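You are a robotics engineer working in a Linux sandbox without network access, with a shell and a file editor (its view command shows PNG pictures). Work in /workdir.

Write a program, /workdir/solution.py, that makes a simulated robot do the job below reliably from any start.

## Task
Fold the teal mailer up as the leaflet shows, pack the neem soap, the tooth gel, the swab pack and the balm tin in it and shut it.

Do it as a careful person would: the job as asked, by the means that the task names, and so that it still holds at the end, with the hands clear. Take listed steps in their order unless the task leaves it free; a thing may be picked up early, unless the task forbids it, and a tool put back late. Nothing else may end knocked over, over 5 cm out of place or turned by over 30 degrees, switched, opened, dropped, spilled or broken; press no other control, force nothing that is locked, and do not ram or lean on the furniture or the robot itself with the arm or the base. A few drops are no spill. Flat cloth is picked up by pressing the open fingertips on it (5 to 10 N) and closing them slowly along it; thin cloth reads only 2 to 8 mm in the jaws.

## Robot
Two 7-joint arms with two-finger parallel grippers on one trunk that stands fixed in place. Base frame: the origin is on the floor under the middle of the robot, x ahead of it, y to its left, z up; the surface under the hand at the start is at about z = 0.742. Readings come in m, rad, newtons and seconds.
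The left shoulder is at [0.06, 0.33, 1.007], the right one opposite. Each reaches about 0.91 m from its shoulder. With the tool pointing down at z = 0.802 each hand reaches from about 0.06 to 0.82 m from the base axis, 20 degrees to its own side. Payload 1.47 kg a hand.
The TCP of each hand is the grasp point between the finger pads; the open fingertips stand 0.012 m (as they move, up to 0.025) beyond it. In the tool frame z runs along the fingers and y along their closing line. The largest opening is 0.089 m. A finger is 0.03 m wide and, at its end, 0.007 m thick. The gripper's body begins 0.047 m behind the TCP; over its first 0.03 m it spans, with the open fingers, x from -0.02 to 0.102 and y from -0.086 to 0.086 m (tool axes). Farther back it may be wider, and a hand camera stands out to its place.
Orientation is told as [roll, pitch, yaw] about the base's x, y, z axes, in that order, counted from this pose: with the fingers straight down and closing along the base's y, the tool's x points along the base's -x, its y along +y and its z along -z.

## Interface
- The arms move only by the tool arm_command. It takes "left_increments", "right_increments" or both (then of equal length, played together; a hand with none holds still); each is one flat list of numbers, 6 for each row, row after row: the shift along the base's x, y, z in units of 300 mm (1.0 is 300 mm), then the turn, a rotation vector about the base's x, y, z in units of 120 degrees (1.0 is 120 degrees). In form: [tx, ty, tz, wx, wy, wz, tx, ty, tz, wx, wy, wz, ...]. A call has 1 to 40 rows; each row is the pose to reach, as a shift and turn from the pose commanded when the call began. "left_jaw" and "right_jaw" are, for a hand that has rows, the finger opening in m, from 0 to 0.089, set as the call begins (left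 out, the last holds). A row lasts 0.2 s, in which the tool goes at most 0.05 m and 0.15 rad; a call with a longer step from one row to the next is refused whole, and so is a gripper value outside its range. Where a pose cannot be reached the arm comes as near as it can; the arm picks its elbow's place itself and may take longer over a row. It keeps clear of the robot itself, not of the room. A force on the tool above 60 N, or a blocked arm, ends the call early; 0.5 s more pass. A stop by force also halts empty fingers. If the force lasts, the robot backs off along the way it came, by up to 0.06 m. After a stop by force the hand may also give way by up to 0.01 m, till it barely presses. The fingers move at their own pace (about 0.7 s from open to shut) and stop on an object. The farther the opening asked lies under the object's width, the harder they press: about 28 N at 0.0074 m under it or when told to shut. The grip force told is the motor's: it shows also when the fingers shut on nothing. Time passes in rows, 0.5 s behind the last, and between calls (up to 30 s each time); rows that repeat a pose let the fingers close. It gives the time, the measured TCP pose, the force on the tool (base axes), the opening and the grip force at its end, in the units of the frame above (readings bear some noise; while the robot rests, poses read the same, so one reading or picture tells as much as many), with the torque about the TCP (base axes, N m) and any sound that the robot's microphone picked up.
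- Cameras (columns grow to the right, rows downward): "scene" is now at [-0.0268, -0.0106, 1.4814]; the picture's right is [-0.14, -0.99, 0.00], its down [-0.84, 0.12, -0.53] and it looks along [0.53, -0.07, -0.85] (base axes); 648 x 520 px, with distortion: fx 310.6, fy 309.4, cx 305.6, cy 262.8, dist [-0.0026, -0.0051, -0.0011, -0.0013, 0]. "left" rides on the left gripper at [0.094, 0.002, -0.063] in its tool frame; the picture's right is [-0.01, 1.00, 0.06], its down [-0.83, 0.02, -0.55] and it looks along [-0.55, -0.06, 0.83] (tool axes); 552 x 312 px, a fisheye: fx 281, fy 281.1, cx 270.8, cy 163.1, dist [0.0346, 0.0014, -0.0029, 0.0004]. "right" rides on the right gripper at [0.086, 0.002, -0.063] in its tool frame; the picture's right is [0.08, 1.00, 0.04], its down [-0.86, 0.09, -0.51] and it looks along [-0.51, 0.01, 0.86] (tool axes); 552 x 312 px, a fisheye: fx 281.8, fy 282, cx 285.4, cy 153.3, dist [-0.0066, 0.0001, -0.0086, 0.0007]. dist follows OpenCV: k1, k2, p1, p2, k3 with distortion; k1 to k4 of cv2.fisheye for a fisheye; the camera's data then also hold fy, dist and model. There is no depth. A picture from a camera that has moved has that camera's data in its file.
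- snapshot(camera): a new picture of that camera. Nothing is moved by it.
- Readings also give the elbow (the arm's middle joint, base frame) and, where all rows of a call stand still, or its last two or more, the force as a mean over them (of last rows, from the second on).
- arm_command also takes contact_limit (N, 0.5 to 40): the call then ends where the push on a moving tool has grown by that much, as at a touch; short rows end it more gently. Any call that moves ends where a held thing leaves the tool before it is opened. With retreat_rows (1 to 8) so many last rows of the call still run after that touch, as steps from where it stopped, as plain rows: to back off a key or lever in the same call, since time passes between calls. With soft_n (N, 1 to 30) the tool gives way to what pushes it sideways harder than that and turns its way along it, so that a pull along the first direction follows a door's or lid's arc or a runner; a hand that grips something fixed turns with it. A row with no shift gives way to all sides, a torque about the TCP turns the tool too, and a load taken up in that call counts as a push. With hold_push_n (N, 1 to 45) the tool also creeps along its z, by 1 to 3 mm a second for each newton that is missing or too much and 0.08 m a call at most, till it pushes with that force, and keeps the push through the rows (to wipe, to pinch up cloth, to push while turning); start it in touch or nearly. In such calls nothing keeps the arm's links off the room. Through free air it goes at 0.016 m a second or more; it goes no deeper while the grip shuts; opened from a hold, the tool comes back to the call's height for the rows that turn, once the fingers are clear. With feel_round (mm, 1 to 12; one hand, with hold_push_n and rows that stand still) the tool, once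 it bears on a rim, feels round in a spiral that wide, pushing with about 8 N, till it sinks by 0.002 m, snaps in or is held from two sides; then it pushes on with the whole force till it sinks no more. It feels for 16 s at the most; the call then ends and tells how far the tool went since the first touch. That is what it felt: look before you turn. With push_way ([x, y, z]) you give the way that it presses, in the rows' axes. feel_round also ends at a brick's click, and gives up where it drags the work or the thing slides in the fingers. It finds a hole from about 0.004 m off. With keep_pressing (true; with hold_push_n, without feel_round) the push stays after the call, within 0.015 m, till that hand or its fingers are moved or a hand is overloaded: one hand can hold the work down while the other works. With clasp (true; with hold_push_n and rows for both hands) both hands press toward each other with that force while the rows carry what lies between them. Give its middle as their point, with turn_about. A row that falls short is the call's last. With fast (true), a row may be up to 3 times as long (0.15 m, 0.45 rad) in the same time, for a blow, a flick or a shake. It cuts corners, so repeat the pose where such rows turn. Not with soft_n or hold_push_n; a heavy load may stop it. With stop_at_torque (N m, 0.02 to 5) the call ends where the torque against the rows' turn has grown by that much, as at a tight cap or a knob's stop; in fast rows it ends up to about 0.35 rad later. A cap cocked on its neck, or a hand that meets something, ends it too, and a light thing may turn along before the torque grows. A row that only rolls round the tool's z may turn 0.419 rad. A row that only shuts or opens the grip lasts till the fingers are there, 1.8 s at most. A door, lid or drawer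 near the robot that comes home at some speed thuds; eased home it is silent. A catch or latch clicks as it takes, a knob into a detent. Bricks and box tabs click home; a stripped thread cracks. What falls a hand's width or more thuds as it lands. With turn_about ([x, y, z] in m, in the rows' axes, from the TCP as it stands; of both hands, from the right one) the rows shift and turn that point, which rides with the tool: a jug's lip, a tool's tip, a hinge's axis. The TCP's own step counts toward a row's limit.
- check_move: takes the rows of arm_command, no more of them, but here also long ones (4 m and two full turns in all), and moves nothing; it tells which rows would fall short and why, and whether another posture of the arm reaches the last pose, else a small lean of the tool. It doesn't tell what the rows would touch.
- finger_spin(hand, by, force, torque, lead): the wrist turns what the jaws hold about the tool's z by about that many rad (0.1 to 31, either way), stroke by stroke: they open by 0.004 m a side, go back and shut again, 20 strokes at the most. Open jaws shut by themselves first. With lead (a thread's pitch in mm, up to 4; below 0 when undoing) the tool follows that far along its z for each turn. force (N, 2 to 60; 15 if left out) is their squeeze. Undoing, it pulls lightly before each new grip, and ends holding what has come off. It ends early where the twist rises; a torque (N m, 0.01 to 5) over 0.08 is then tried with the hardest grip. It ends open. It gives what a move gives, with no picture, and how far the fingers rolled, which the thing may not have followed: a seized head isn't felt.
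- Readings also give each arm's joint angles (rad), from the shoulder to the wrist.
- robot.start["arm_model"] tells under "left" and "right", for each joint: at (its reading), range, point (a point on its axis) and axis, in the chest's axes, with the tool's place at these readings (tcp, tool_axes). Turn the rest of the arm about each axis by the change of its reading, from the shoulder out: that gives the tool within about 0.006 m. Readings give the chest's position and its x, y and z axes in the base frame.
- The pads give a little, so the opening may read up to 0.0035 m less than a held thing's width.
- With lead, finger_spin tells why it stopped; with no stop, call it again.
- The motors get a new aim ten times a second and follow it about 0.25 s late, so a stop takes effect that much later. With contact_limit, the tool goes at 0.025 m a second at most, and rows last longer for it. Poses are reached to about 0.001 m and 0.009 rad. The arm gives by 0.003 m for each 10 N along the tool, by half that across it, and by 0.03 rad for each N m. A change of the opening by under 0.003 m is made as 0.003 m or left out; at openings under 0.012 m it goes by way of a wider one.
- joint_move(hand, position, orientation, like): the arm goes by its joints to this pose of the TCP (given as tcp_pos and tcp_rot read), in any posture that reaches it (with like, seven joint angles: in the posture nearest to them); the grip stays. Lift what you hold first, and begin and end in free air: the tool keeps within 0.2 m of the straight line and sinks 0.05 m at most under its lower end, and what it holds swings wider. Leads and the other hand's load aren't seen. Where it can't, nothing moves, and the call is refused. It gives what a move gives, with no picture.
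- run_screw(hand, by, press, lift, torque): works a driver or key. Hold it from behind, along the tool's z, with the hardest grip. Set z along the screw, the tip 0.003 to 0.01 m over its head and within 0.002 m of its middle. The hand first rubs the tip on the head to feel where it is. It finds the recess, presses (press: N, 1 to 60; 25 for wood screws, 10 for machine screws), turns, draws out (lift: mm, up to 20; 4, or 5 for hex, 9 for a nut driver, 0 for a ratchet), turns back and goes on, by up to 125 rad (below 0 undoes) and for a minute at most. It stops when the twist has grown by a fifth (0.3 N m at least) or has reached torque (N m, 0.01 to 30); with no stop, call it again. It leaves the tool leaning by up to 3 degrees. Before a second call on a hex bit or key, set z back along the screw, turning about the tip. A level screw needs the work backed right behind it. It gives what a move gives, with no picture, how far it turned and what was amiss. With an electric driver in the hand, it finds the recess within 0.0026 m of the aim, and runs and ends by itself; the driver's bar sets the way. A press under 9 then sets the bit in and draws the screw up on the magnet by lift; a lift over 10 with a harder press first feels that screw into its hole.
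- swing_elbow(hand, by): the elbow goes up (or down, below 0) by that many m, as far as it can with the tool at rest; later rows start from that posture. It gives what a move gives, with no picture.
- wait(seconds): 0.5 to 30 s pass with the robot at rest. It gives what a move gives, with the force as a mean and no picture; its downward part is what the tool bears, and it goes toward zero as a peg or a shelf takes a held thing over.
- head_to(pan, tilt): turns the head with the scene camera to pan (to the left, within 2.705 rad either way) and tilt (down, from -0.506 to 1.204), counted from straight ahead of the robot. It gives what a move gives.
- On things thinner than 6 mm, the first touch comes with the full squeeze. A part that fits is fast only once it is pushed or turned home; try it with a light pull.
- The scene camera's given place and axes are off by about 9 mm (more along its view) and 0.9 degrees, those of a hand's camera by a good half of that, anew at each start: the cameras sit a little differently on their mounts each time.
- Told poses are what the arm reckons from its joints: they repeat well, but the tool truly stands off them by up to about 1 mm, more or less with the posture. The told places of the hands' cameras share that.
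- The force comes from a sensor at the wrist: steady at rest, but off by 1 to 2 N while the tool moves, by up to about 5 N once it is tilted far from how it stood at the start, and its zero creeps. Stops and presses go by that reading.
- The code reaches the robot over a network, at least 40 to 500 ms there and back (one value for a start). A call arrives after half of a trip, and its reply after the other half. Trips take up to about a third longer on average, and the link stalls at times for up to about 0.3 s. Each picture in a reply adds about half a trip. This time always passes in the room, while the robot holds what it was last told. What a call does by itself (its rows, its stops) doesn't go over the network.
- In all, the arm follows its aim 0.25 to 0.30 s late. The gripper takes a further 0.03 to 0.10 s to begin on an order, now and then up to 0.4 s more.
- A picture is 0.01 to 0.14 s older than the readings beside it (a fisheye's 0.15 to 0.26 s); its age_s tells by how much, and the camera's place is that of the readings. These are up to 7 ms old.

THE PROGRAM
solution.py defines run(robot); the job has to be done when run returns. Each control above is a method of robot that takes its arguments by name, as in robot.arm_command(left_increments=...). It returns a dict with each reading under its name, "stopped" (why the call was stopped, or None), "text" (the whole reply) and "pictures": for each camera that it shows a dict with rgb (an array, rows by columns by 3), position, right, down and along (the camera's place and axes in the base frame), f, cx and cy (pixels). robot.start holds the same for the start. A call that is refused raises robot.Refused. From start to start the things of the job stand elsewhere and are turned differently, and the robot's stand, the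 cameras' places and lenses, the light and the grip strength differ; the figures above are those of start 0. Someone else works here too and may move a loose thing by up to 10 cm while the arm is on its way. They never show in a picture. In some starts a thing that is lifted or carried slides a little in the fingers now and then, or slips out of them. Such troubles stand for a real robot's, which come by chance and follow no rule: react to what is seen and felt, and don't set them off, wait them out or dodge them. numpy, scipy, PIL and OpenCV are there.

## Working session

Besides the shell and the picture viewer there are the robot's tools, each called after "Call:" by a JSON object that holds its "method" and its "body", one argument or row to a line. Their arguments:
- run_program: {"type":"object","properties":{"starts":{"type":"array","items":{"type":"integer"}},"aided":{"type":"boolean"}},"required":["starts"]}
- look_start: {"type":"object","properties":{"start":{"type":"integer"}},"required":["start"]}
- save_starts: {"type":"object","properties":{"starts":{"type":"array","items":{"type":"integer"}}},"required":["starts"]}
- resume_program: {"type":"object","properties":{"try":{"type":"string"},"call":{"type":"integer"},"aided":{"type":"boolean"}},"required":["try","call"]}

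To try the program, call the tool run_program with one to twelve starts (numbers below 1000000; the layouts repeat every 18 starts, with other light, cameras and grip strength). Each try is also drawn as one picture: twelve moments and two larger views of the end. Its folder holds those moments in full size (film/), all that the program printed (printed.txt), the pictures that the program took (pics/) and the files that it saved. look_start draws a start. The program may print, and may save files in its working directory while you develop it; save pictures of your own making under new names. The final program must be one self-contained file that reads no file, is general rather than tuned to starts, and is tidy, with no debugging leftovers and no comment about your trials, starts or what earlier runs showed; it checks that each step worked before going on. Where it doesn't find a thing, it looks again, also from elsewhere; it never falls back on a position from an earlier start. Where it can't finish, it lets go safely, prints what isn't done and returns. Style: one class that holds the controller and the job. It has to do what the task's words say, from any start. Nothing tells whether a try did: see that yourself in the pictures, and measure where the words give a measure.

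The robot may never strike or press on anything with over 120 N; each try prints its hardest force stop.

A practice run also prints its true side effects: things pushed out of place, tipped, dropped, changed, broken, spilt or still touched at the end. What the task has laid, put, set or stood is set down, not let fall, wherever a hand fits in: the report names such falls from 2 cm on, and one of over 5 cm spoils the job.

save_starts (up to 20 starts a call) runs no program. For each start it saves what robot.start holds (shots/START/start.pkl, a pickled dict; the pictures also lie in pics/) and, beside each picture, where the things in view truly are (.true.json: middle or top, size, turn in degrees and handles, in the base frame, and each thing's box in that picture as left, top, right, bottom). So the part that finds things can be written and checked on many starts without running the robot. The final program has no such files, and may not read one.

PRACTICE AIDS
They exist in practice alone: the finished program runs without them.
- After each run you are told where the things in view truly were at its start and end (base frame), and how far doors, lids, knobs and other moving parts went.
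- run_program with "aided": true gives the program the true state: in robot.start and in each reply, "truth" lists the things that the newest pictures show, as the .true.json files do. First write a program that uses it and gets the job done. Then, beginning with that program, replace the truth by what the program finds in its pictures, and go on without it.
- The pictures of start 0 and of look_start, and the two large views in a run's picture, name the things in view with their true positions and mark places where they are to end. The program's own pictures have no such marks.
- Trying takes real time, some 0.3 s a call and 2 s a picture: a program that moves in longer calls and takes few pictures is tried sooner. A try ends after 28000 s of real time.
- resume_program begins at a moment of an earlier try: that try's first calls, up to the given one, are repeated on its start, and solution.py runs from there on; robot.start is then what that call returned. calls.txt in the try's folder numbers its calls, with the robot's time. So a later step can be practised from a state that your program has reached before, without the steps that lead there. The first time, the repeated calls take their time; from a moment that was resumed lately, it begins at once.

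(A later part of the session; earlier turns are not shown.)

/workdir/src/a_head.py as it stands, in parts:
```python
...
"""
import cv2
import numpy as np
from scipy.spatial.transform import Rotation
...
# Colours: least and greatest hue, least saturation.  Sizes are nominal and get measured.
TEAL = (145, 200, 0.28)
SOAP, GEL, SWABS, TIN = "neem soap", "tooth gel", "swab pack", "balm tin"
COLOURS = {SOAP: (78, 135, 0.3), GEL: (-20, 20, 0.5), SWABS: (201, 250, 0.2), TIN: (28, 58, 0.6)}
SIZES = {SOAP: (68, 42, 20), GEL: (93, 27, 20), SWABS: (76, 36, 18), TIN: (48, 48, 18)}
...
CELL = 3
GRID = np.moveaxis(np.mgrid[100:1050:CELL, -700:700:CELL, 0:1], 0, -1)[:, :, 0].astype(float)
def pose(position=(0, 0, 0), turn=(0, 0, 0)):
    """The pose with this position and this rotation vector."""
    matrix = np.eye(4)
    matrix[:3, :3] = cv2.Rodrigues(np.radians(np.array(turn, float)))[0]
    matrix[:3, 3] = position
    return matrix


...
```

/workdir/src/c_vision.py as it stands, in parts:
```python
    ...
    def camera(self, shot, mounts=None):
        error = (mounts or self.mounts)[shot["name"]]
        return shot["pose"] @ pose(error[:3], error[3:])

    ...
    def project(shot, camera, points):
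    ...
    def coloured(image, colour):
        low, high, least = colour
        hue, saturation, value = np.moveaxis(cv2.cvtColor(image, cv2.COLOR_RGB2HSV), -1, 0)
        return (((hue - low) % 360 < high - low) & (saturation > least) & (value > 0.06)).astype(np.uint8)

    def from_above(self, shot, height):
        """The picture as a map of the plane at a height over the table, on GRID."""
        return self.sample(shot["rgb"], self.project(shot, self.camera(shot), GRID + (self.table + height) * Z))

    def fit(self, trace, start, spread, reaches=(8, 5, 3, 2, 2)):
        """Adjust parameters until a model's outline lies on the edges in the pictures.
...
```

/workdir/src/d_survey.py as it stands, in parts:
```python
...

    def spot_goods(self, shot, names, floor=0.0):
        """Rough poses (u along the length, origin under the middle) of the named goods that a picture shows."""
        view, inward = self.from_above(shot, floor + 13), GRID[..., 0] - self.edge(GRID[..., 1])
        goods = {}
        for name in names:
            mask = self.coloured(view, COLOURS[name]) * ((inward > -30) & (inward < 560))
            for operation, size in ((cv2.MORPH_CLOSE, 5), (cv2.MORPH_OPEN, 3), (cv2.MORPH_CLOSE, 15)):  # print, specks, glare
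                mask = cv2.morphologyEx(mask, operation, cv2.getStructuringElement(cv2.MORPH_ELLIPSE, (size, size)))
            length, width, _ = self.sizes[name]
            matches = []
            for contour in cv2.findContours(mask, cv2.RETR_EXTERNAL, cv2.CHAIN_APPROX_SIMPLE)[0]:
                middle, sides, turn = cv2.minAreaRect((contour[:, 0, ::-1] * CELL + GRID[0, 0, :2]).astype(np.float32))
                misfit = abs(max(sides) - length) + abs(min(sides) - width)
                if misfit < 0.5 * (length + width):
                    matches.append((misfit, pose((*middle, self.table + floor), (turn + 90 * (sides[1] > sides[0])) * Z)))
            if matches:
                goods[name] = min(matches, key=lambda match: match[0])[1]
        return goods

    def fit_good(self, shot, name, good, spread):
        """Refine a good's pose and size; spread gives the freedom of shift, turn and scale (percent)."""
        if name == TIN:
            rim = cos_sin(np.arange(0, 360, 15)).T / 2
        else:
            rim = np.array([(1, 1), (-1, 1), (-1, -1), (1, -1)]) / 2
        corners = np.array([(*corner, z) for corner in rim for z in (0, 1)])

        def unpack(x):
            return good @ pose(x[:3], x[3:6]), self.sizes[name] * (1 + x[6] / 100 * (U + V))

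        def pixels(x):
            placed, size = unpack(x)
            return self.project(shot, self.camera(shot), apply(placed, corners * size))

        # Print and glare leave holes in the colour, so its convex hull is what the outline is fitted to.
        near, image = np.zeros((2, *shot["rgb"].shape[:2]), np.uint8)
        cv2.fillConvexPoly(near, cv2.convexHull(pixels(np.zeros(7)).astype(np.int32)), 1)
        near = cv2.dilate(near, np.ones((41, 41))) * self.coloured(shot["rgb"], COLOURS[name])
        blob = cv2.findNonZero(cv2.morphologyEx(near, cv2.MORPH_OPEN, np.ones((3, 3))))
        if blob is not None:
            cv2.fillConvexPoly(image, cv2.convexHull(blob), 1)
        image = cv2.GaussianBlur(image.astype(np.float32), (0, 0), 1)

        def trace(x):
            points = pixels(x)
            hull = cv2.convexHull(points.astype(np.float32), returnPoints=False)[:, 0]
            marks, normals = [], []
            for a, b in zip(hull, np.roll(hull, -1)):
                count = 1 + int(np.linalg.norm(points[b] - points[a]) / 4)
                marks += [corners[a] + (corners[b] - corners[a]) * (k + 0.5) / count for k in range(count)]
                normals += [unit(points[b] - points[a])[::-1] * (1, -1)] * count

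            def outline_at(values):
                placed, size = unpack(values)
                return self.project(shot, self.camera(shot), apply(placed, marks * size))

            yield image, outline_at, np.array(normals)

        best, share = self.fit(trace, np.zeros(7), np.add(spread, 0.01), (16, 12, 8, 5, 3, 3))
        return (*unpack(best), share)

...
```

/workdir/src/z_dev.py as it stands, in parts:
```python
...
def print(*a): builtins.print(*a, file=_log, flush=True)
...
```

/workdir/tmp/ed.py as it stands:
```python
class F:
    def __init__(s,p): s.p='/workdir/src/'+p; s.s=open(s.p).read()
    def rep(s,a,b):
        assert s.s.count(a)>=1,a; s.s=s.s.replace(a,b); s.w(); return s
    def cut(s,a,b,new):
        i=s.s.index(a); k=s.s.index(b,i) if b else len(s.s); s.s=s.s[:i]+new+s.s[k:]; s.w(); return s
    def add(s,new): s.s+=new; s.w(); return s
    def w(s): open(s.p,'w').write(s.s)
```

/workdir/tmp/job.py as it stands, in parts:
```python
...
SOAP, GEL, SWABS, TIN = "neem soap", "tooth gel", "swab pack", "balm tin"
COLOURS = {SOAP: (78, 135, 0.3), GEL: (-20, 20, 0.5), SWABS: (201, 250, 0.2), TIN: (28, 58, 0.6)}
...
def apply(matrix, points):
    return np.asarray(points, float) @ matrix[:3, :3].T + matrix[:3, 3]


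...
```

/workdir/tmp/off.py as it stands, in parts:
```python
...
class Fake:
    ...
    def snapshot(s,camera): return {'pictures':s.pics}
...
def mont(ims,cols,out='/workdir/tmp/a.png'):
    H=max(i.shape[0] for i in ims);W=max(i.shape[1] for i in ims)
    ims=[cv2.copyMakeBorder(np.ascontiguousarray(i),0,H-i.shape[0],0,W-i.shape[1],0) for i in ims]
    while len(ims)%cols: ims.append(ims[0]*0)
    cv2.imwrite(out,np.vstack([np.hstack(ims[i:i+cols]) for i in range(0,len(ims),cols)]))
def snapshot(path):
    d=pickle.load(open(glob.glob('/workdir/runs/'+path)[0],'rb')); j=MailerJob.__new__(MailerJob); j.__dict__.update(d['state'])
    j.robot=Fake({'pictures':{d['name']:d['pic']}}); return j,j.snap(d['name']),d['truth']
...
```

```bash
cd /workdir; cat > ls_ <<'E'
#!/bin/bash
# ls_ N : summary of the newest N runs
for d in $(ls -d runs/* | sort | tail -${1:-1}); do echo "== $d"; grep -E "^##|LETGO|FAILED|Error|Stopped|while letting|The mailer" $d/log.txt | sed -E 's/^## (.*) call ([0-9]+) t=.*/\1@\2/' | cut -c1-200 | tr '\n' ';'; echo; done
E
chmod +x ls_; ./ls_ 4
```

```text
== runs/059_start1
survey@33;fold_front@89;lift_lid@113;fold_back@143;fold_ears 1@166;LETGO the left ears do not stand in ['fold_ears:989'];LETGO the left ears do not stand in ['fold_ears:989'];LETGO the left ears do not stand in ['fold_ears:989'];LETGO the left ears do not stand in ['fold_ears:989'];LETGO the left ears do not stand in ['fold_ears:989'];fold_ears -1@311;Stopped: the left ears do not stand in.  Not done: folding the left ears, locking the left wall, locking the right wall, packing the swab pack, packing the neem soap, packing the balm tin, packing the;part()@311;end@311;
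== runs/059_start3
survey@33;fold_front@103;lift_lid@127;fold_back@155;fold_ears 1@178;fold_ears -1@201;fold_side -1@243;fold_side 1@281;pack swab pack@311;pack neem soap@334;pack balm tin@358;pack tooth gel@387;fold_flap@418;fold_wing 1@441;fold_wing -1@464;LETGO the lid does not stay shut ['shut_lid:1270'];LETGO the lid does not stay shut ['shut_lid:1270'];LETGO the right hand fell short of its aim ['shut_lid:1267', 'tuck_lid:1253', 'go:208', 'move:193', 'call:1346', 'call:168'];while letting go: the right hand fell short of its aim;LETGO the right hand fell short of its aim ['shut_lid:1267', 'tuck_lid:1253', 'go:208', 'move:193', 'call:1346', 'call:168'];while letting go: the right hand fell short of its aim;LETGO the right hand fell short of its aim ['shut_lid:1267', 'tuck_lid:1253', 'go:208', 'move:193', 'call:1346', 'call:168'];while letting go: the right hand fell short of its aim;shut_lid@601;Stopped: the right hand fell short of its aim.  Not done: shutting the lid, taking the hands away.;part()@601;end@601;
== runs/059_start5
survey@33;LETGO the jaws did not take the tooth gel ['fold_front:869', 'slide_to_brink:821', 'make_room:769', 'park:754', 'pick:698', 'squeeze:710'];fold_front@139;lift_lid@163;fold_back@189;fold_ears 1@212;fold_ears -1@235;fold_side -1@277;fold_side 1@315;pack swab pack@345;pack neem soap@368;pack balm tin@394;pack tooth gel@417;fold_flap@448;fold_wing 1@471;LETGO the left wing does not stay folded ['fold_wing:1209'];LETGO the left wing does not stay folded ['fold_wing:1209'];fold_wing -1@552;shut_lid@592;stand_back@594;The mailer is folded, packed and shut.;part()@594;end@594;
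== runs/059_start8
survey@33;LETGO the tooth gel could not be made out ['fold_front:869', 'slide_to_brink:821', 'make_room:769', 'park:754', 'pick:693', 'look_at:685'];fold_front@149;lift_lid@173;fold_back@199;fold_ears 1@222;fold_ears -1@245;fold_side -1@287;fold_side 1@325;pack swab pack@356;LETGO the jaws did not take the neem soap ['pack:1156', 'stow:1100', 'pick:698', 'squeeze:710'];pack neem soap@392;pack balm tin@415;pack tooth gel@438;fold_flap@469;fold_wing 1@492;fold_wing -1@515;LETGO the lid does not stay shut ['shut_lid:1270'];LETGO the right hand fell short of its aim ['shut_lid:1267', 'tuck_lid:1253', 'go:208', 'move:193', 'call:1346', 'call:168'];while letting go: the right hand fell short of its aim;while letting go: the left hand fell short of its aim;LETGO the right hand fell short of its aim ['shut_lid:1267', 'tuck_lid:1253', 'go:208', 'move:193', 'call:1346', 'call:168'];while letting go: the right hand fell short of its aim;while letting go: the left hand fell short of its aim;LETGO the right hand fell short of its aim ['shut_lid:1267', 'tuck_lid:1253', 'go:208', 'move:193', 'call:1346', 'call:168'];while letting go: the right hand fell short of its aim;while letting go: the left hand fell short of its aim;LETGO the right hand fell short of its aim ['shut_lid:1267', 'tuck_lid:1253', 'go:208', 'move:193', 'call:1346', 'call:168'];while letting go: the right hand fell short of its aim;while letting go: the left hand fell short of its aim;shut_lid@637;Stopped: the right hand fell short of its aim.  Not done: shutting the lid, taking the hands away.;part()@637;end@637;
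```

```bash
cd /workdir && ./la 059_start1 | grep -E "locate" | sed -n 10,24p; echo; ./la 059_start3 | sed -n '/^## fold_side 1/,/^## pack tooth/p' | grep -vE "find_goods|contents"
```

```text
  locate 145 [467.2   0] -0.9 76 err [0.2 1] 1.1 [98] 
  locate 149 [467.2   2] 0.2 63/63 err [0.2 1] 1.2 [95] 
  locate 166 [471.8  -0] -0.0 65/63/63/60 err [1.8 1] 1.0 [88, 86, 88] M[1,-2,0]y-1t0 
  locate 168 [471.   -0] -0.2 83 err [1.  1] 0.8 [88] 
  locate 172 [469.8   0] 0.8 65 err [-0.2  1] 0.8 [87] 
  locate 189 [472.   -0] 0.2 67/66/66/65 err [1.  1] 1.2 [90, 86, -15] 
  locate 197 [471.4  -0] 0.0 84 err [0.4 1] 1.0 [90] 
  locate 201 [470.5   0. ] 0.9 63 err [0.5 2. ] 0.9 [89] 
  locate 218 [472.3  -0] 0.2 68/67/66/65 err [1.3 1] 1.2 [89, 88, -15] M[2,-1,0]y-1t0 
  locate 226 [471.7  -0. ] 0.0 84 err [0.7 2. ] 1.0 [88] 
  locate 230 [471.    0] 1.0 63 err [-0.   1] 1.0 [88] 
  locate 247 [472.1  -0] 0.1 69/67/67/65 err [1.1 1] 1.1 [87, 89, -16] M[1,-1,0]y-1t0 
  locate 255 [471.5  -0] -0.1 84 err [0.5 1] 0.9 [87] 
  locate 259 [470.1   0] 0.9 64 err [0.1 1] 0.9 [86] 
  locate 276 [472.5  -0] 0.2 69/67/67/66 err [1.5 1] 1.2 [86, 89, -16] M[2,-2,0]y-1t0 

## fold_side 1 call 281 t=595
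  locate 285 [469.8  -0] 0.1 84 err [ 1.8 -0] 0.1 [90] 
286 look_at L[-325,144,95]F[1,1,0]w89g0 
287 look_at L[-326,144,95]F[0,1,0]w89g0 
  good 288 swab pack err [-1.   3.9  0. ] 0.7 t0 size err [-7.  -3.5  0. ] share 0.74
289 pick L[-329,127,37]F[0,1,0]w89g0 
290 pick L[-329,127,12]F[1,1,0]w89g0 
291 squeeze L[-329,126,9]F[0,1,3]w74g5  heard: crack
292 pick L[-329,125,38]F[1,0,0]w74g5 
293 stow L[-225,-24,38]F[0,1,0]w74g5 
  locate 294 [469.8  -0] 0.1 83 err [ 1.8 -0] 0.1 [90] 
  good 295 swab pack err [-1.3 -2.   1] 0.5 t0 size err [-7.2 -3.6  0. ] share 0.83
  hold [-0.9 -2.  -1] [-3.   2.4  0] 0.8346456692913385
296 stow L[33,18,72]F[1,1,0]w74g4 swab[34,27,71]y0t0 
297 stow L[33,18,36]F[0,1,0]w74g5 swab[34,27,35]y0t0 
298 stow L[41,29,36]F[1,0,0]w74g5 M[2,5,1]y-0t0 swab[39,31,35]y0t0 
299 stow L[41,29,12]w74g5 swab[39,31,12]y0t0  stopped in row 10 (left hand): the force on the tool changed
300 release L[41,29,14]F[0,1,0]w79g0 M[5,5,1]y-0t0 
301 stow L[40,28,89]F[0,1,0]w79g0 
302 spread L[-41,24,80]F[1,1,0]w42g0 M[4,2,1]y-0t0 
303 spread L[-41,24,11]F[1,1,0]w42g0 
304 spread L[-41,24,11]F[1,1,2]w59g0 
305 spread L[-41,24,11]F[1,0,2]w67g0 swab[44,31,12]y1t0 
306 spread L[-41,25,11]F[0,1,0]w57g0 
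307 spread L[-41,24,84]F[0,1,0]w57g0 
  good 310 swab pack err [ 0.8 -0.6  0. ] -0.1 t0 size err [-7.2 -3.6  0. ] share 1.00
  content swab pack [81.6 52]
## pack swab pack call 311 t=656
  locate 314 [477.2  -1] 0.1 88 err [2.2 0] 0.1 [90] 
315 look_at R[364,-42,94]w89g0 
316 look_at R[365,-42,95]w89g0 
  good 317 neem soap err [-0.1 -1.   1. ] 0.3 t0 size err [ 0.3 -0.6  1. ] share 0.67
318 pick R[369,-47,41]w84g0 
319 pick R[369,-47,16]w84g0 
320 squeeze R[370,-48,12]w70g16 
321 pick R[370,-48,42]F[0,0,-1]w70g17 
322 stow R[221,-28,42]F[0,0,-1]w70g17 
  locate 323 [477.2  -2. ] 0.2 87 err [ 2.2 -0. ] 0.2 [90] 
  good 324 neem soap err [0.8 0.7 1] -0.0 t0 size err [ 0.9 -0.2  1. ] share 0.92
  hold [-0.3  1.8 -0] [2.4 2.  0. ] 0.9159663865546218
325 stow R[-34,8,77]F[0,0,-1]w70g16 neem[-35,22,72]y0t4 
326 stow R[-34,9,40]F[0,0,-1]w70g16 neem[-34,22,35]y0t4 
327 stow R[-42,19,39]F[-1,0,-1]w70g17 M[-2,3,1]y-1t0 neem[-40,27,35]y1t4 
328 stow R[-41,20,18]w70g17 neem[-41,28,14]y1t4  stopped in row 10 (right hand): the force on the tool change
329 release R[-41,19,19]w76g0 M[-5,3,1]y-0t0 swab[49,31,12]y1t0 
330 stow R[-42,19,95]w76g0 
  good 333 neem soap err [0.8 0.1 1. ] -1.5 t0 size err [ 0.9 -0.2  1. ] share 0.90
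  content neem soap [79.8 54. ]
  good 333 swab pack err [ 0.5 -1.7  0. ] -2.4 t0 size err [-7.2 -3.6  0. ] share 0.70
  content swab pack [83.6 52]
## pack neem soap call 334 t=698
  locate 338 [482.6   2] -0.3 87 err [ 2.6 -0] -0.3 [90] M[0,-3,1]y0t0 
339 look_at L[-341,-53,83]F[1,1,0]w0g21 
340 look_at L[-341,-53,95]F[0,1,0]w89g0 
  good 341 balm tin err [-0.1  1.3  0. ] 79.1 t0 size err [-1. -1. -1.] share 0.82
342 pick L[-341,-52,34]F[1,1,0]w61g0 
343 pick L[-342,-52,9]F[0,1,0]w61g0 
344 squeeze L[-342,-53,7]F[0,1,0]w48g18 
345 pick L[-342,-53,37]F[0,1,0]w48g18 
346 stow L[-229,-20,37]F[0,1,0]w48g18 
  locate 347 [482.6   2] -0.3 85 err [ 2.6 -0] -0.3 [90] 
  good 348 balm tin err [2.3 0.6 0] 80.0 t0 size err [ 0.  0. -1.] share 0.69
  hold [0.7 0.  0] [-0.9  2.2  0] 0.6862745098039216
349 stow L[45,-15,72]F[0,1,0]w48g18 balm[45,-14,74]y-81t0 
350 stow L[45,-16,35]F[0,1,0]w48g18 balm[45,-15,37]y-80t0 
351 stow L[49,-15,35]F[0,1,0]w48g18 balm[49,-15,38]y-80t0 
352 stow L[49,-15,10]F[0,1,0]w48g18 balm[49,-15,12]y-80t0 
353 release L[49,-16,10]F[0,1,0]w52g0 M[2,-3,1]y0t0 
354 stow L[49,-15,85]F[0,1,0]w52g0 
  good 357 neem soap err [0.2 2.8 1. ] -0.4 t0 size err [ 0.9 -0.2  1. ] share 0.75
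  content neem soap [76.8 47]
  good 357 swab pack err [ 0.5 -0.2  0. ] -1.0 t0 size err [-7.2 -3.6  0. ] share 0.85
  content swab pack [88.6 47]
  good 357 balm tin err [ 1.9 -0.3  0. ] -10.6 t0 size err [-0. -0. -1.] share 0.71
  content balm tin [75.2 39]
## pack balm tin call 358 t=742
  locate 361 [482.5   0] -0.0 86 err [ 2.5 -0] -0.0 [90] M[0,-3,1]y0t0 
362 look_at R[332,44,83]w0g22 
363 look_at R[332,44,95]w89g0 
  good 364 tooth gel err [18.1 14.5  0. ] 0.6 t0 size err [-2.5 -0.9  0. ] share 0.38
365 look_at R[263,17,95]F[0,1,0]w89g0 
366 look_at R[263,17,95]F[-1,0,-1]w89g0 
  good 367 tooth gel err [2.3 0.9 0. ] 0.1 t0 size err [-5.4 -1.7  0. ] share 0.91
368 look_at R[386,89,95]F[0,1,-1]w89g0 
369 look_at R[385,90,95]F[0,1,0]w89g0 
  good 370 tooth gel err [0.6 0.4 0. ] 0.3 t0 size err [-2.5 -0.9  0. ] share 0.73
371 pick R[331,44,35]w39g0 
372 pick R[331,44,10]w39g0 
373 squeeze R[331,44,9]w24g6 
374 pick R[331,44,39]w24g5 
375 stow R[229,-19,39]F[-1,0,-1]w24g5 
  locate 376 [482.5   0] -0.0 85 err [ 2.5 -0] -0.0 [90] 
  good 377 tooth gel err [1.3 0.8 2. ] -0.4 t0 size err [-2.9 -1.   0. ] share 0.86
  hold [0.8 0.6 1] [-0.4  0.1 -0] 0.8559322033898306
378 stow R[-36,-20,73]w24g6 toot[-36,-18,74]y0t0 
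379 stow R[-37,-20,36]F[-1,0,0]w24g5 toot[-37,-18,37]y0t0 
380 stow R[-36,-24,37]w24g6 toot[-36,-23,38]y0t0 
381 stow R[-36,-24,12]w24g5 toot[-36,-23,13]y0t0 
382 release R[-36,-24,12]w29g0 
383 stow R[-36,-24,87]F[-1,0,0]w29g0 
  good 386 neem soap err [ 0.7 -0.7  1. ] -0.1 t0 size err [ 0.9 -0.2  1. ] share 0.92
  content neem soap [75.4 47]
  good 386 tooth gel err [-1.3 -2.   0. ] 0.2 t0 size err [-2.9 -1.   0. ] share 0.53
  content tooth gel [77.3 40]
  good 386 swab pack err [ 2.1 -2.6  0. ] -1.5 t0 size err [-7.2 -3.6  0. ] share 0.66
  content swab pack [88.  47]
  good 386 balm tin err [ 1.3 -0.8  0. ] 12.2 t0 size err [-0. -0. -1.] share 0.54
  content balm tin [73.6 40]
## pack tooth gel call 387 t=791
```

```bash
cd /workdir && ./la 059_start5 | grep -B10 -A8 "LETGO the jaws" | cut -c1-150; ./la 059_start8 | grep -B8 -A14 "LETGO the jaws" | grep -E "good|squeeze|LETGO|pick" | cut -c1-150;  ./la 059_start8 | grep -B18 -A14 "LETGO the tooth" | grep -E "good|LETGO" | cut -c1-150; grep -h -B3 "squeeze" runs/059*/log.txt | grep good | cut -c1-120
```

```text
35 slide_to_brink L[264,149,247]w88g0 
  locate 36 [531.1 163] -170.5 98 err [-0.9  1] 0.5 [0] 
39 look_at R[-389,23,94]F[0,1,0]w88g0 
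40 look_at R[-388,22,94]F[0,1,0]w88g0 
  good 41 tooth gel err [ 0.3 -2.5  0] 0.2 t0 size err [2.8 0.1 1. ] share 0.84
42 pick R[-389,22,34]w42g0 
43 pick R[-389,21,9]w42g0 
44 squeeze R[-389,21,8]w25g0 
45 squeeze R[-389,21,7]w22g0 
46 squeeze R[-389,21,7]w19g0 
LETGO the jaws did not take the tooth gel ['fold_front:869', 'slide_to_brink:821', 'make_room:769', 'park:754', 'pick:698', 'squeeze:710']
47 release R[-389,21,8]w33g0 
48 let_go R[-390,21,138]w33g0 
49 let_go R[-524,282,235]w33g0 
the jaws did not take the tooth gel; trying again
  locate 50 [531.2 163] -170.5 98 err [-0.8  1] 0.5 [0] 
53 look_at R[-413,-33,83]F[0,1,0]w33g0 
54 look_at R[-412,-33,95]F[0,1,0]w88g0 
  good 55 tooth gel err [-0.1 -0.4  0] 0.5 t0 size err [ 0.9 -0.4  1. ] share 0.83
  good 362 neem soap err [0.9 1.7 0] 0.0 t0 size err [0.4 0.5 0. ] share 0.80
363 pick L[-313,-40,40]F[0,0,1]w84g0 
364 pick L[-313,-41,16]F[0,0,1]w84g0 
365 squeeze L[-314,-40,11]F[0,0,1]w68g0 
366 squeeze L[-314,-40,10]F[0,0,1]w65g0 
367 squeeze L[-314,-40,10]F[0,0,1]w62g0 
LETGO the jaws did not take the neem soap ['pack:1156', 'stow:1100', 'pick:698', 'squeeze:710']
  good 375 neem soap err [0.7 1.9 0] 0.4 t0 size err [0.2 0.4 0. ] share 0.75
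376 pick L[-245,-56,40]F[0,0,1]w84g0 
377 pick L[-245,-55,16]w84g0 
378 squeeze L[-246,-55,11]F[0,0,1]w70g18 
379 pick L[-246,-55,42]w70g18 
  good 41 tooth gel err [-34.5  -1.    0] -2.7 t0 size err [-5.  -1.7 -1. ] share 0.43
  good 44 tooth gel err [0.8 0.6 0] 1.2 t0 size err [ 2.3  0.4 -1. ] share 0.99
  good 47 tooth gel err [-24.4   0.4   0] -0.1 t0 size err [ 0.9 -0.  -1. ] share 0.50
  good 50 tooth gel err [22.6  1.6  0] 0.8 t0 size err [ 2.3  0.4 -1. ] share 0.65
  good 53 tooth gel err [-0.3  0.3  0] 0.8 t0 size err [ 1.1  0.  -1. ] share 1.00
  good 56 tooth gel err [-27.    0.2   0] 0.0 t0 size err [ 0.5 -0.1 -1. ] share 0.48
LETGO the tooth gel could not be made out ['fold_front:869', 'slide_to_brink:821', 'make_room:769', 'park:754', 'pick:693', 'look_at:685']
  good 65 tooth gel err [-29.1  -0.8   0] -2.2 t0 size err [-3.6 -1.3 -1. ] share 0.51
  good 68 tooth gel err [1.  0.6 0] 1.2 t0 size err [ 3.1  0.6 -1. ] share 0.99
  good 71 tooth gel err [-23.2   0.5   0] -0.0 t0 size err [ 0.8 -0.1 -1. ] share 0.49
  good 41 tooth gel err [ 5.2 -1.4 -0.3] 0.2 t0 size err [ 5.2  1.5 -1. ] share 0.84
  good 55 balm tin err [-1.2  0.7  0.7] -17.9 t0 size err [-1.2 -1.2  1. ] share 0.90
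  good 41 tooth gel err [-0.2 -0.8  0. ] -0.6 t0 size err [-0.2 -0.2  0. ] share 0.73
  good 55 neem soap err [ 0.  -1.4  1. ] 0.1 t0 size err [ 0.2 -0.7  1. ] share 0.71
  good 69 swab pack err [0.6 0.9 0. ] -0.5 t0 size err [-0.5 -0.4  0. ] share 0.98
  good 288 swab pack err [-1.   3.9  0. ] 0.7 t0 size err [-7.  -3.5  0. ] share 0.74
  good 317 neem soap err [-0.1 -1.   1. ] 0.3 t0 size err [ 0.3 -0.6  1. ] share 0.67
  good 341 balm tin err [-0.1  1.3  0. ] 79.1 t0 size err [-1. -1. -1.] share 0.82
  good 370 tooth gel err [0.6 0.4 0. ] 0.3 t0 size err [-2.5 -0.9  0. ] share 0.73
  good 41 tooth gel err [ 0.3 -2.5  0.9] 0.2 t0 size err [2.8 0.1 1. ] share 0.84
  good 55 tooth gel err [-0.1 -0.4  0.9] 0.5 t0 size err [ 0.9 -0.4  1. ] share 0.83
  good 69 balm tin err [-0.9 -1.7 -0.1] 36.2 t0 size err [-1.9 -1.9 -1. ] share 0.71
  good 83 swab pack err [-6.5  1.6 -1.1] 0.9 t0 size err [ 1.4  0.1 -1. ] share 0.83
  good 322 swab pack err [-0.9  3.  -1.1] 0.4 t0 size err [ 0.8 -0.2 -1. ] share 1.00
  good 351 neem soap err [-1.8  1.7 -0.1] 0.3 t0 size err [1.  0.3 0. ] share 1.00
  good 377 balm tin err [ 1.5 -0.5 -0.1] -23.5 t0 size err [-2.1 -2.1 -1. ] share 0.94
  good 400 tooth gel err [ 0.8 -1.9  0.9] 0.7 t0 size err [ 1.9 -0.2  1. ] share 0.86
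  good 77 tooth gel err [-0.3  0.4  0.6] 1.3 t0 size err [ 1.5  0.1 -1. ] share 0.98
  good 91 balm tin err [ 0.6 -0.4  0.6] 31.1 t0 size err [-1.1 -1.1  0. ] share 0.71
  good 105 neem soap err [0.8 0.9 0.6] 0.4 t0 size err [-0.7 -0.2  0. ] share 0.84
  good 332 swab pack err [-1.2  1.2  0.6] -0.5 t0 size err [ 0.7 -0.2  0. ] share 0.97
  good 362 neem soap err [0.9 1.7 0.6] 0.0 t0 size err [0.4 0.5 0. ] share 0.80
  good 375 neem soap err [0.7 1.9 0.6] 0.4 t0 size err [0.2 0.4 0. ] share 0.75
  good 398 balm tin err [-0.  -0.8  0.6] 60.6 t0 size err [-1.2 -1.2  0. ] share 0.71
  good 421 tooth gel err [-0.3  0.7  0.6] 0.4 t0 size err [ 2.1  0.3 -1. ] share 0.95
```

```bash
cd /workdir && cat > tmp/t1.py <<'E'
from off import *
ims=[]
for p,name in (('059_start3/s288*',SWABS),('059_start8/s041*',GEL),('059_start8/s047*',GEL),('059_start3/s364*',GEL),('059_start5/s083*',SWABS),('059_start3/s317*',SOAP)):
    j,s,T=snapshot(p)
    t=[t for t in T if t['name']==name][0]
    c=j.project(s,j.camera(s),np.array(t['centre'])*1000).astype(int)
    im=(s['rgb'][...,::-1]*255).astype(np.uint8); m=j.coloured(s['rgb'],COLOURS[name])
    sl=np.s_[max(c[1]-80,0):c[1]+80,max(c[0]-100,0):c[0]+100]
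    ims+=[im[sl],(m[...,None]*np.uint8([255,255,255]))[sl]]
mont([cv2.resize(i,None,fx=1.2,fy=1.2) for i in ims],6)
E
cd tmp && python3 t1.py
```

```text
(no output)
```

View /workdir/tmp/a.png

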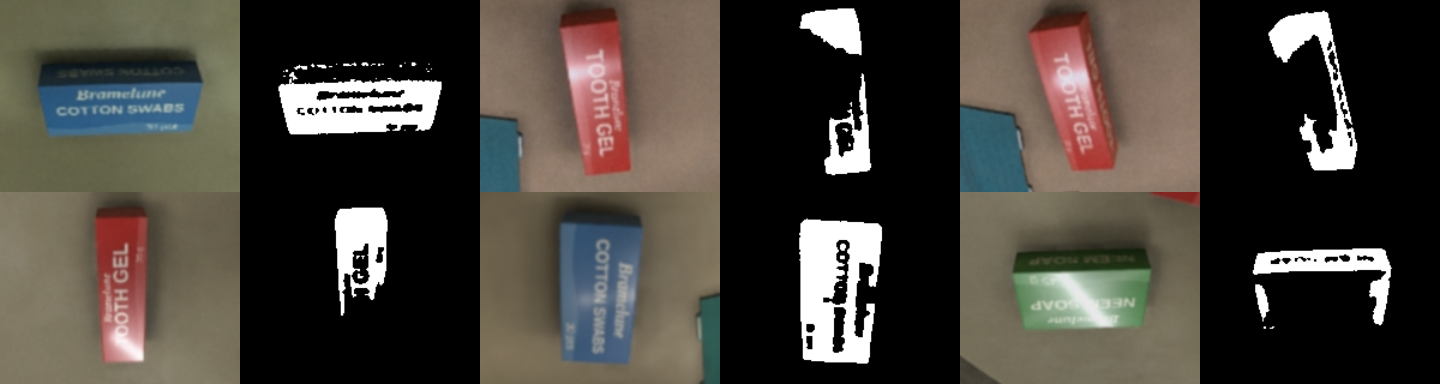

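```bash
cd /workdir && cat > tmp/gset.py <<'E'
from off import *
import re
def gset(kind='look_at'):
    out=[]
    for d in sorted(glob.glob('/workdir/runs/*/log.txt')):
        prev=''
        for l in open(d):
            m=re.match(r'  good (\d+) (\w+ \w+)',l)
            if m and kind in prev:
                f=glob.glob(os.path.dirname(d)+f'/s{int(m[1]):03d}_*.pkl')
                if f and (f[0][14:],m[2]) not in out: out.append((f[0][14:],m[2]))
            if l[0].isdigit(): prev=l
    return out
E
cat > tmp/t1.py <<'E'
from gset import *
G=gset(); print(len(G))
ims=[]
for p,name in G[-60::2]:
    j,s,T=snapshot(p)
    t=[t for t in T if t['name']==name][0]
    c=j.project(s,j.camera(s),np.array(t['centre'])*1000).astype(int)
    image=s['rgb']
    im=(image[...,::-1]*255).astype(np.uint8)
    tint=image/(image.sum(axis=2,keepdims=True)+0.001)
    table=np.median(tint[j.coloured(image,(10,80,0.05))>0],axis=0)
    d=np.linalg.norm(tint-table,axis=2)
    m=np.stack([d>0.03,d>0.045,d>0.06],-1).astype(np.uint8)*255
    sl=np.s_[max(c[1]-80,0):c[1]+80,max(c[0]-100,0):c[0]+100]
    ims+=[im[sl],m[sl]]
mont([cv2.resize(i,None,fx=.75,fy=.75,interpolation=cv2.INTER_AREA) for i in ims],10)
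E
cd tmp && python3 t1.py
```

```text
56
```

View /workdir/tmp/a.png

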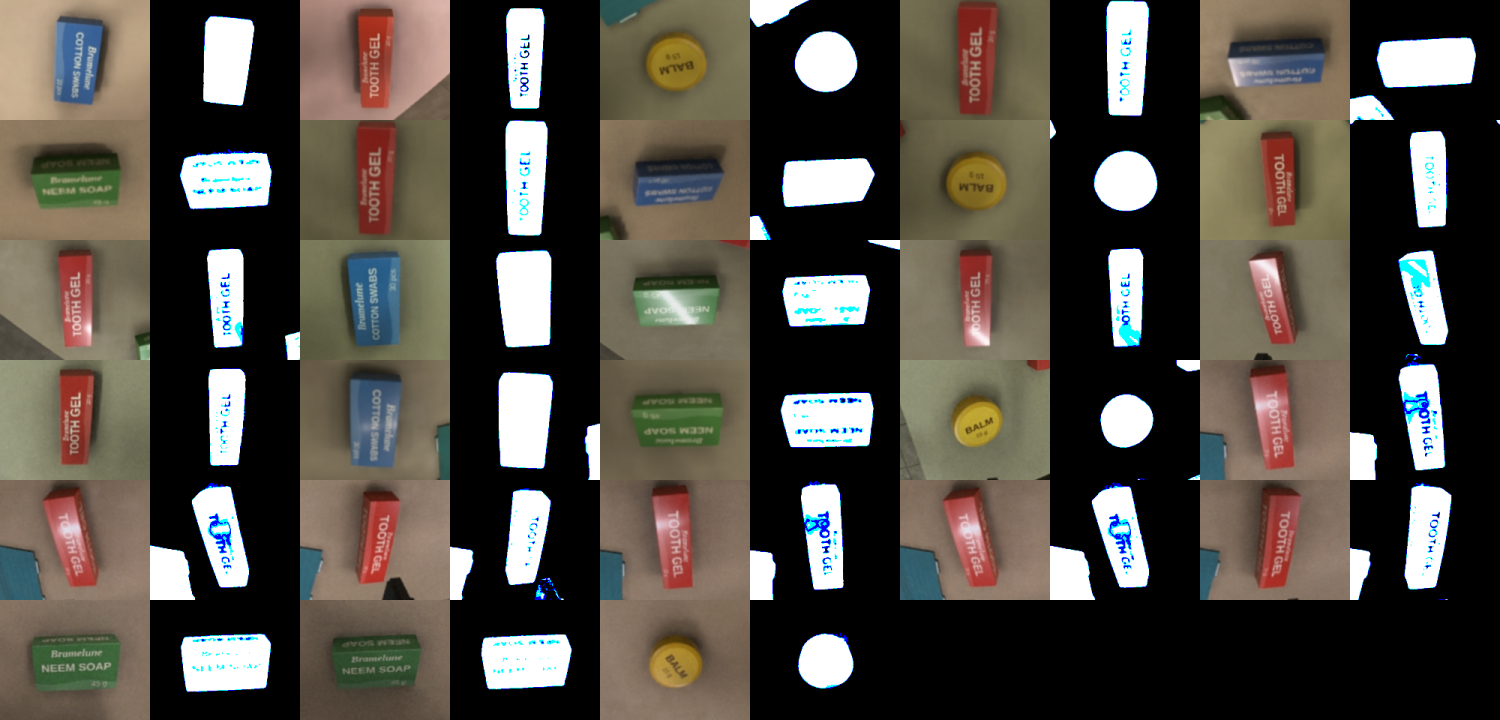

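```bash
cd /workdir && cat > tmp/t2.py <<'E'
from gset import *
import sys
for kind in sys.argv[1:]:
  G=gset(kind); E={}
  for p,name in G:
    j,s,T=snapshot(p)
    t=[t for t in T if t['name']==name][0]
    if kind=='look_at': j.sizes={k:np.array(v,float) for k,v in SIZES.items()}
    else: j.sizes[name]=np.array(t['size'])*1000
    g=j.spot_goods(s,[name],0 if kind=='look_at' else 3).get(name)
    if g is None: print('miss',p,name); continue
    g2,size,sh=j.fit_good(s,name,g,(6,6,0,0,0,10,5*(kind=='look_at')))
    e=np.r_[(g2[:2,3]-np.array(t['centre'][:2])*1000),size[:2]-np.array(t['size'][:2])*1000,sh,np.linalg.norm(g[:2,3]-np.array(t['centre'][:2])*1000)]
    E.setdefault(name,[]).append(e)
    if abs(e[:4]).max()>3.5 or sh<.6: print(p,name,e)
  for n,e in E.items(): print(kind,n,len(e),np.mean(e,0),np.std(e,0))
E
cat > tmp/e1.py <<'E'
from ed import F
F('a_head.py').rep('''TEAL = (145, 200, 0.28)
''','''TEAL, BEIGE = (145, 200, 0.28), (-20, 100, 0.03)
''')
f=F('d_survey.py')
f.cut('''    def spot_goods(''','''    def fit_good(''','''    def masks(self, image, name):
        """Two guesses at a good's pixels: its colour, and all that joins this and is not table, such as glare."""
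        own = cv2.medianBlur(self.coloured(image, COLOURS[name]), 3)
        tint = image / (image.sum(axis=2, keepdims=True) + 0.001)
        table = np.median([*tint[self.coloured(image, BEIGE) > 0][::50], tint[0, 0]], axis=0)
        labels = cv2.connectedComponents(own | (np.linalg.norm(tint - table, axis=2) > 0.06))[1]
        return own, own | cv2.erode(np.isin(labels, labels[own > 0]).astype(np.uint8), None)

    def spot_goods(self, shot, names, floor=0.0):
        """Rough poses (u along the length, origin under the middle) of the named goods that a picture shows."""
        view, inward = self.from_above(shot, floor + 13), GRID[..., 0] - self.edge(GRID[..., 1])
        goods = {}
        for name in names:
            length, width, _ = self.sizes[name]
            matches = []
            for mask in self.masks(view, name) * ((inward > -30) & (inward < 560)):
                for operation, size in ((cv2.MORPH_CLOSE, 5), (cv2.MORPH_OPEN, 3), (cv2.MORPH_CLOSE, 15)):
                    mask = cv2.morphologyEx(mask, operation, cv2.getStructuringElement(cv2.MORPH_ELLIPSE, (size, size)))
                for contour in cv2.findContours(mask, cv2.RETR_EXTERNAL, cv2.CHAIN_APPROX_SIMPLE)[0]:
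                    middle, sides, turn = cv2.minAreaRect((contour[:, 0, ::-1] * CELL + GRID[0, 0, :2]).astype(np.float32))
                    misfit = abs(max(sides) - length) + abs(min(sides) - width)
                    if misfit < 0.5 * (length + width):
                        matches.append((misfit, pose((*middle, self.table + floor), (turn + 90 * (sides[1] > sides[0])) * Z)))
            if matches:
                goods[name] = min(matches, key=lambda match: match[0])[1]
        return goods

''')
f.cut('''        # Print and glare leave holes''','''            points = pixels(x)''','''        def silhouette(mask):
            near, image = np.zeros((2, *mask.shape), np.uint8)
            cv2.fillConvexPoly(near, cv2.convexHull(pixels(np.zeros(7)).astype(np.int32)), 1)
            blob = cv2.findNonZero(cv2.morphologyEx(cv2.dilate(near, np.ones((41, 41))) * mask, cv2.MORPH_OPEN, None))
            if blob is not None:
                cv2.fillConvexPoly(image, cv2.convexHull(blob), 1)
            return cv2.GaussianBlur(image.astype(np.float32), (0, 0), 1)

        def trace(image, x):
''')
f.cut('''        best, share = self.fit(trace, np.zeros(7)''','''        return (*unpack(best), share)''','''        best, share = max((self.fit(partial(trace, silhouette(mask)), np.zeros(7), np.add(spread, 0.01), (16, 12, 8, 5, 3, 3))
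                           for mask in self.masks(shot["rgb"], name)), key=lambda fit: fit[1])
''')
F('a_head.py').rep('''import cv2
''','''from functools import partial

import cv2
''')
E
cd tmp && python3 t2.py look_at contents | cut -c1-150; python3 e1.py; echo; time python3 t2.py look_at contents
```

```text
051_start0/s068_left.pkl tooth gel [-1.09  2.63  4.55  0.58  0.86  2.77]
051_start14/s072_right.pkl swab pack [-4.21 -3.89 -4.87 -2.26  0.78  4.49]
051_start14/s086_left.pkl tooth gel [1.81 2.07 5.42 1.28 0.86 2.89]
055_start14/s394_left.pkl tooth gel [1.57 0.77 3.94 0.85 0.91 2.96]
056_start14/s394_left.pkl tooth gel [1.24 0.62 3.54 0.74 0.97 2.93]
059_start1/s041_right.pkl tooth gel [ 5.2  -1.4   5.17  1.47  0.84  5.26]
059_start3/s288_left.pkl swab pack [-1.02  3.98 -7.14 -3.54  0.74  0.96]
059_start3/s364_right.pkl tooth gel [18.11 14.48 -1.5  -0.6   0.38 23.43]
059_start3/s367_right.pkl tooth gel [ 2.14  0.8  -4.75 -1.54  0.89  3.73]
059_start5/s083_left.pkl swab pack [-6.52  1.57  1.39  0.08  0.83  4.72]
059_start8/s041_right.pkl tooth gel [-34.54  -1.01  -5.02  -1.75   0.43  27.07]
059_start8/s047_right.pkl tooth gel [-24.41   0.4    0.91  -0.02   0.5   27.02]
059_start8/s050_right.pkl tooth gel [22.63  1.61  2.46  0.43  0.66 24.13]
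059_start8/s056_right.pkl tooth gel [-26.95   0.16   0.5   -0.14   0.48  30.02]
059_start8/s065_right.pkl tooth gel [-29.    -0.78  -3.74  -1.38   0.52  25.58]
059_start8/s071_right.pkl tooth gel [-23.22   0.5    0.67  -0.09   0.49  27.02]
look_at swab pack 12 [-0.44 -0.9  -1.07 -0.6   0.86  2.42] [2.5  2.69 2.37 1.1  0.11 1.25]
look_at balm tin 11 [-0.09 -0.1  -1.45 -1.45  0.81  2.8 ] [0.84 0.97 0.39 0.39 0.09 3.17]
look_at tooth gel 24 [-3.52  0.82  1.05 -0.02  0.78  9.4 ] [13.66  3.04  2.8   0.8   0.2  10.96]
look_at neem soap 9 [-0.19 -0.2   0.35  0.08  0.84  2.26] [1.22 1.67 0.46 0.42 0.11 1.92]
055_start14/s410_left.pkl tooth gel [-1.93  0.34  0.    0.    0.54  1.8 ]
056_start14/s364_right.pkl swab pack [ 1.22 -3.52  0.    0.    1.    5.39]
056_start14/s410_left.pkl neem soap [ 0.26  3.61 -0.   -0.    0.82  3.5 ]
056_start14/s410_left.pkl tooth gel [-2.16  0.37  0.    0.    0.57  3.16]
059_start3/s310_left.pkl swab pack [-0.02  2.65 -0.   -0.    0.48  2.06]
059_start3/s333_right.pkl swab pack [ 0.25 -4.83 -0.   -0.    0.79  3.35]
059_start3/s386_right.pkl swab pack [ 0.43 -5.96  0.    0.    0.77  2.07]
059_start3/s386_right.pkl balm tin [ 1.21 -0.32 -0.   -0.    0.54  2.32]
059_start5/s367_left.pkl neem soap [-0.16  4.67  0.    0.    1.    4.53]
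059_start5/s393_right.pkl balm tin [ 3.18 -4.96 -0.   -0.    0.46  1.9 ]
059_start5/s416_right.pkl balm tin [ 1.42 -3.97 -0.   -0.    0.38  1.12]
059_start8/s355_left.pkl swab pack [-0.32  1.84  0.    0.    0.52  3.64]
059_start8/s391_left.pkl neem soap [ 0.77  5.15 -0.   -0.    0.77  4.03]
059_start8/s391_left.pkl swab pack [ 0.22 -0.67  0.    0.    0.54  1.5 ]
059_start8/s414_right.pkl balm tin [ 0.15 -2.92 -0.   -0.    0.48  0.71]
059_start8/s437_right.pkl tooth gel [1.78 1.11 0.   0.   0.54 0.56]
059_start8/s437_right.pkl swab pack [ 0.4  -1.34  0.    0.    0.5   1.8 ]
059_start8/s437_right.pkl balm tin [-0.3  -2.72 -0.   -0.    0.5   1.41]
contents swab pack 20 [ 0.5  -1.06  0.    0.    0.8   2.55] [0.51 2.52 0.   0.   0.18 1.3 ]
contents neem soap 15 [ 0.83  1.58 -0.   -0.    0.91  2.54] [0.48 1.93 0.   0.   0.07 1.27]
contents balm tin 10 [ 1.57 -1.39 -0.   -0.    0.62  1.12] [0.99 1.95 0.   0.   0.15 0.63]
contents tooth gel 5 [-1.23  0.37  0.    0.    0.59  1.47] [1.67 0.44 0.   0.   0.05 0.95]

051_start0/s068_left.pkl tooth gel [-1.14  2.69  4.65  0.61  0.86  2.77]
051_start14/s072_right.pkl swab pack [-4.21 -3.89 -4.87 -2.26  0.78  4.49]
051_start14/s086_left.pkl tooth gel [1.89 2.12 5.59 1.33 0.86 2.89]
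055_start14/s394_left.pkl tooth gel [1.65 0.83 4.11 0.9  0.9  2.96]
056_start14/s394_left.pkl tooth gel [1.23 0.6  3.53 0.73 0.96 2.93]
059_start1/s041_right.pkl tooth gel [ 4.72 -0.66  4.65  1.32  0.81  5.42]
059_start3/s364_right.pkl tooth gel [12.45  9.82 -0.92 -0.43  0.62 17.48]
059_start5/s041_right.pkl tooth gel [ 0.32 -2.93  3.51  0.31  0.85  2.92]
look_at swab pack 12 [-0.38 -1.21  0.11 -0.05  0.95  2.81] [1.87 2.31 1.65 0.77 0.07 1.26]
look_at balm tin 11 [ 0.06  0.05 -1.57 -1.57  0.88  1.93] [0.79 0.82 0.29 0.29 0.04 1.26]
look_at tooth gel 24 [1.08 0.85 1.76 0.18 0.92 3.07] [2.61 2.14 2.04 0.6  0.09 3.22]
look_at neem soap 9 [-0.15 -0.18  0.31  0.06  0.91  2.21] [1.24 1.63 0.44 0.47 0.1  1.94]
055_start14/s410_left.pkl tooth gel [-1.93  0.34  0.    0.    0.54  1.8 ]
056_start14/s364_right.pkl swab pack [ 1.25 -3.54  0.    0.    1.    5.39]
056_start14/s410_left.pkl neem soap [ 0.26  3.57 -0.   -0.    0.82  3.5 ]
056_start14/s410_left.pkl tooth gel [-2.16  0.37  0.    0.    0.57  3.16]
059_start3/s310_left.pkl swab pack [-0.15  2.64 -0.   -0.    0.46  0.71]
059_start3/s333_right.pkl swab pack [ 0.25 -4.83 -0.   -0.    0.79  3.35]
059_start3/s386_right.pkl swab pack [ 0.53 -5.95  0.    0.    0.77  2.06]
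059_start3/s386_right.pkl balm tin [ 1.29 -3.48 -0.   -0.    0.48  4.22]
059_start5/s367_left.pkl neem soap [-0.14  4.66  0.    0.    1.    6.02]
059_start5/s393_right.pkl balm tin [ 3.18 -4.96 -0.   -0.    0.46  1.8 ]
059_start5/s416_right.pkl balm tin [ 1.98 -4.69 -0.   -0.    0.4   2.69]
059_start8/s391_left.pkl neem soap [ 0.6   5.03 -0.   -0.    0.71  3.54]
059_start8/s391_left.pkl swab pack [ 0.07 -0.33  0.    0.    0.48  1.5 ]
059_start8/s414_right.pkl balm tin [ 0.05 -2.94 -0.   -0.    0.48  2.47]
059_start8/s437_right.pkl tooth gel [-2.16  1.13  0.    0.    0.55  0.47]
059_start8/s437_right.pkl swab pack [ 0.37 -1.33  0.    0.    0.5   3.16]
059_start8/s437_right.pkl balm tin [-0.36 -2.64 -0.   -0.    0.56  1.12]
contents swab pack 20 [ 0.57 -1.21  0.    0.    0.8   2.39] [0.51 2.42 0.   0.   0.17 1.24]
contents neem soap 15 [ 0.82  1.58 -0.   -0.    0.89  2.61] [0.48 1.91 0.   0.   0.08 1.44]
contents balm tin 10 [ 1.63 -1.77 -0.   -0.    0.62  2.36] [1.02 2.09 0.   0.   0.15 0.99]
contents tooth gel 5 [-2.02  0.36  0.    0.    0.58  1.44] [0.77 0.46 0.   0.   0.04 0.97]
real	0m5.889s
user	0m5.668s
sys	0m0.824s
```

```bash
cd /workdir && cat > tmp/t1.py <<'E'
from off import *
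ims=[]
for p,name in (('051_start14/s072*',SWABS),('059_start3/s364*',GEL),('059_start1/s041*',GEL)):
    j,s,T=snapshot(p)
    t=[t for t in T if t['name']==name][0]; print(t['size'])
    im=(s['rgb'][...,::-1]*255).astype(np.uint8).copy(); a,b=j.masks(s['rgb'],name)
    P=apply(pose(np.array(t['centre'])*1000,t['yaw']*Z),np.array([(x,y,z) for x in(-.5,.5) for y in(-.5,.5) for z in(-.5,.5)])*np.array(t['size'])*1000)
    for q in j.project(s,j.camera(s),P): cv2.circle(im,tuple(np.round(q).astype(int).tolist()),1,(0,255,255),-1)
    ims+=[im,np.stack([a,b,b],-1)*np.uint8(255)]
mont(ims[::2]+ims[1::2],3)
E
cd tmp && python3 t1.py
```

```text
[0.074, 0.035, 0.019]
[0.089, 0.026, 0.02]
[0.086, 0.025, 0.021]
```

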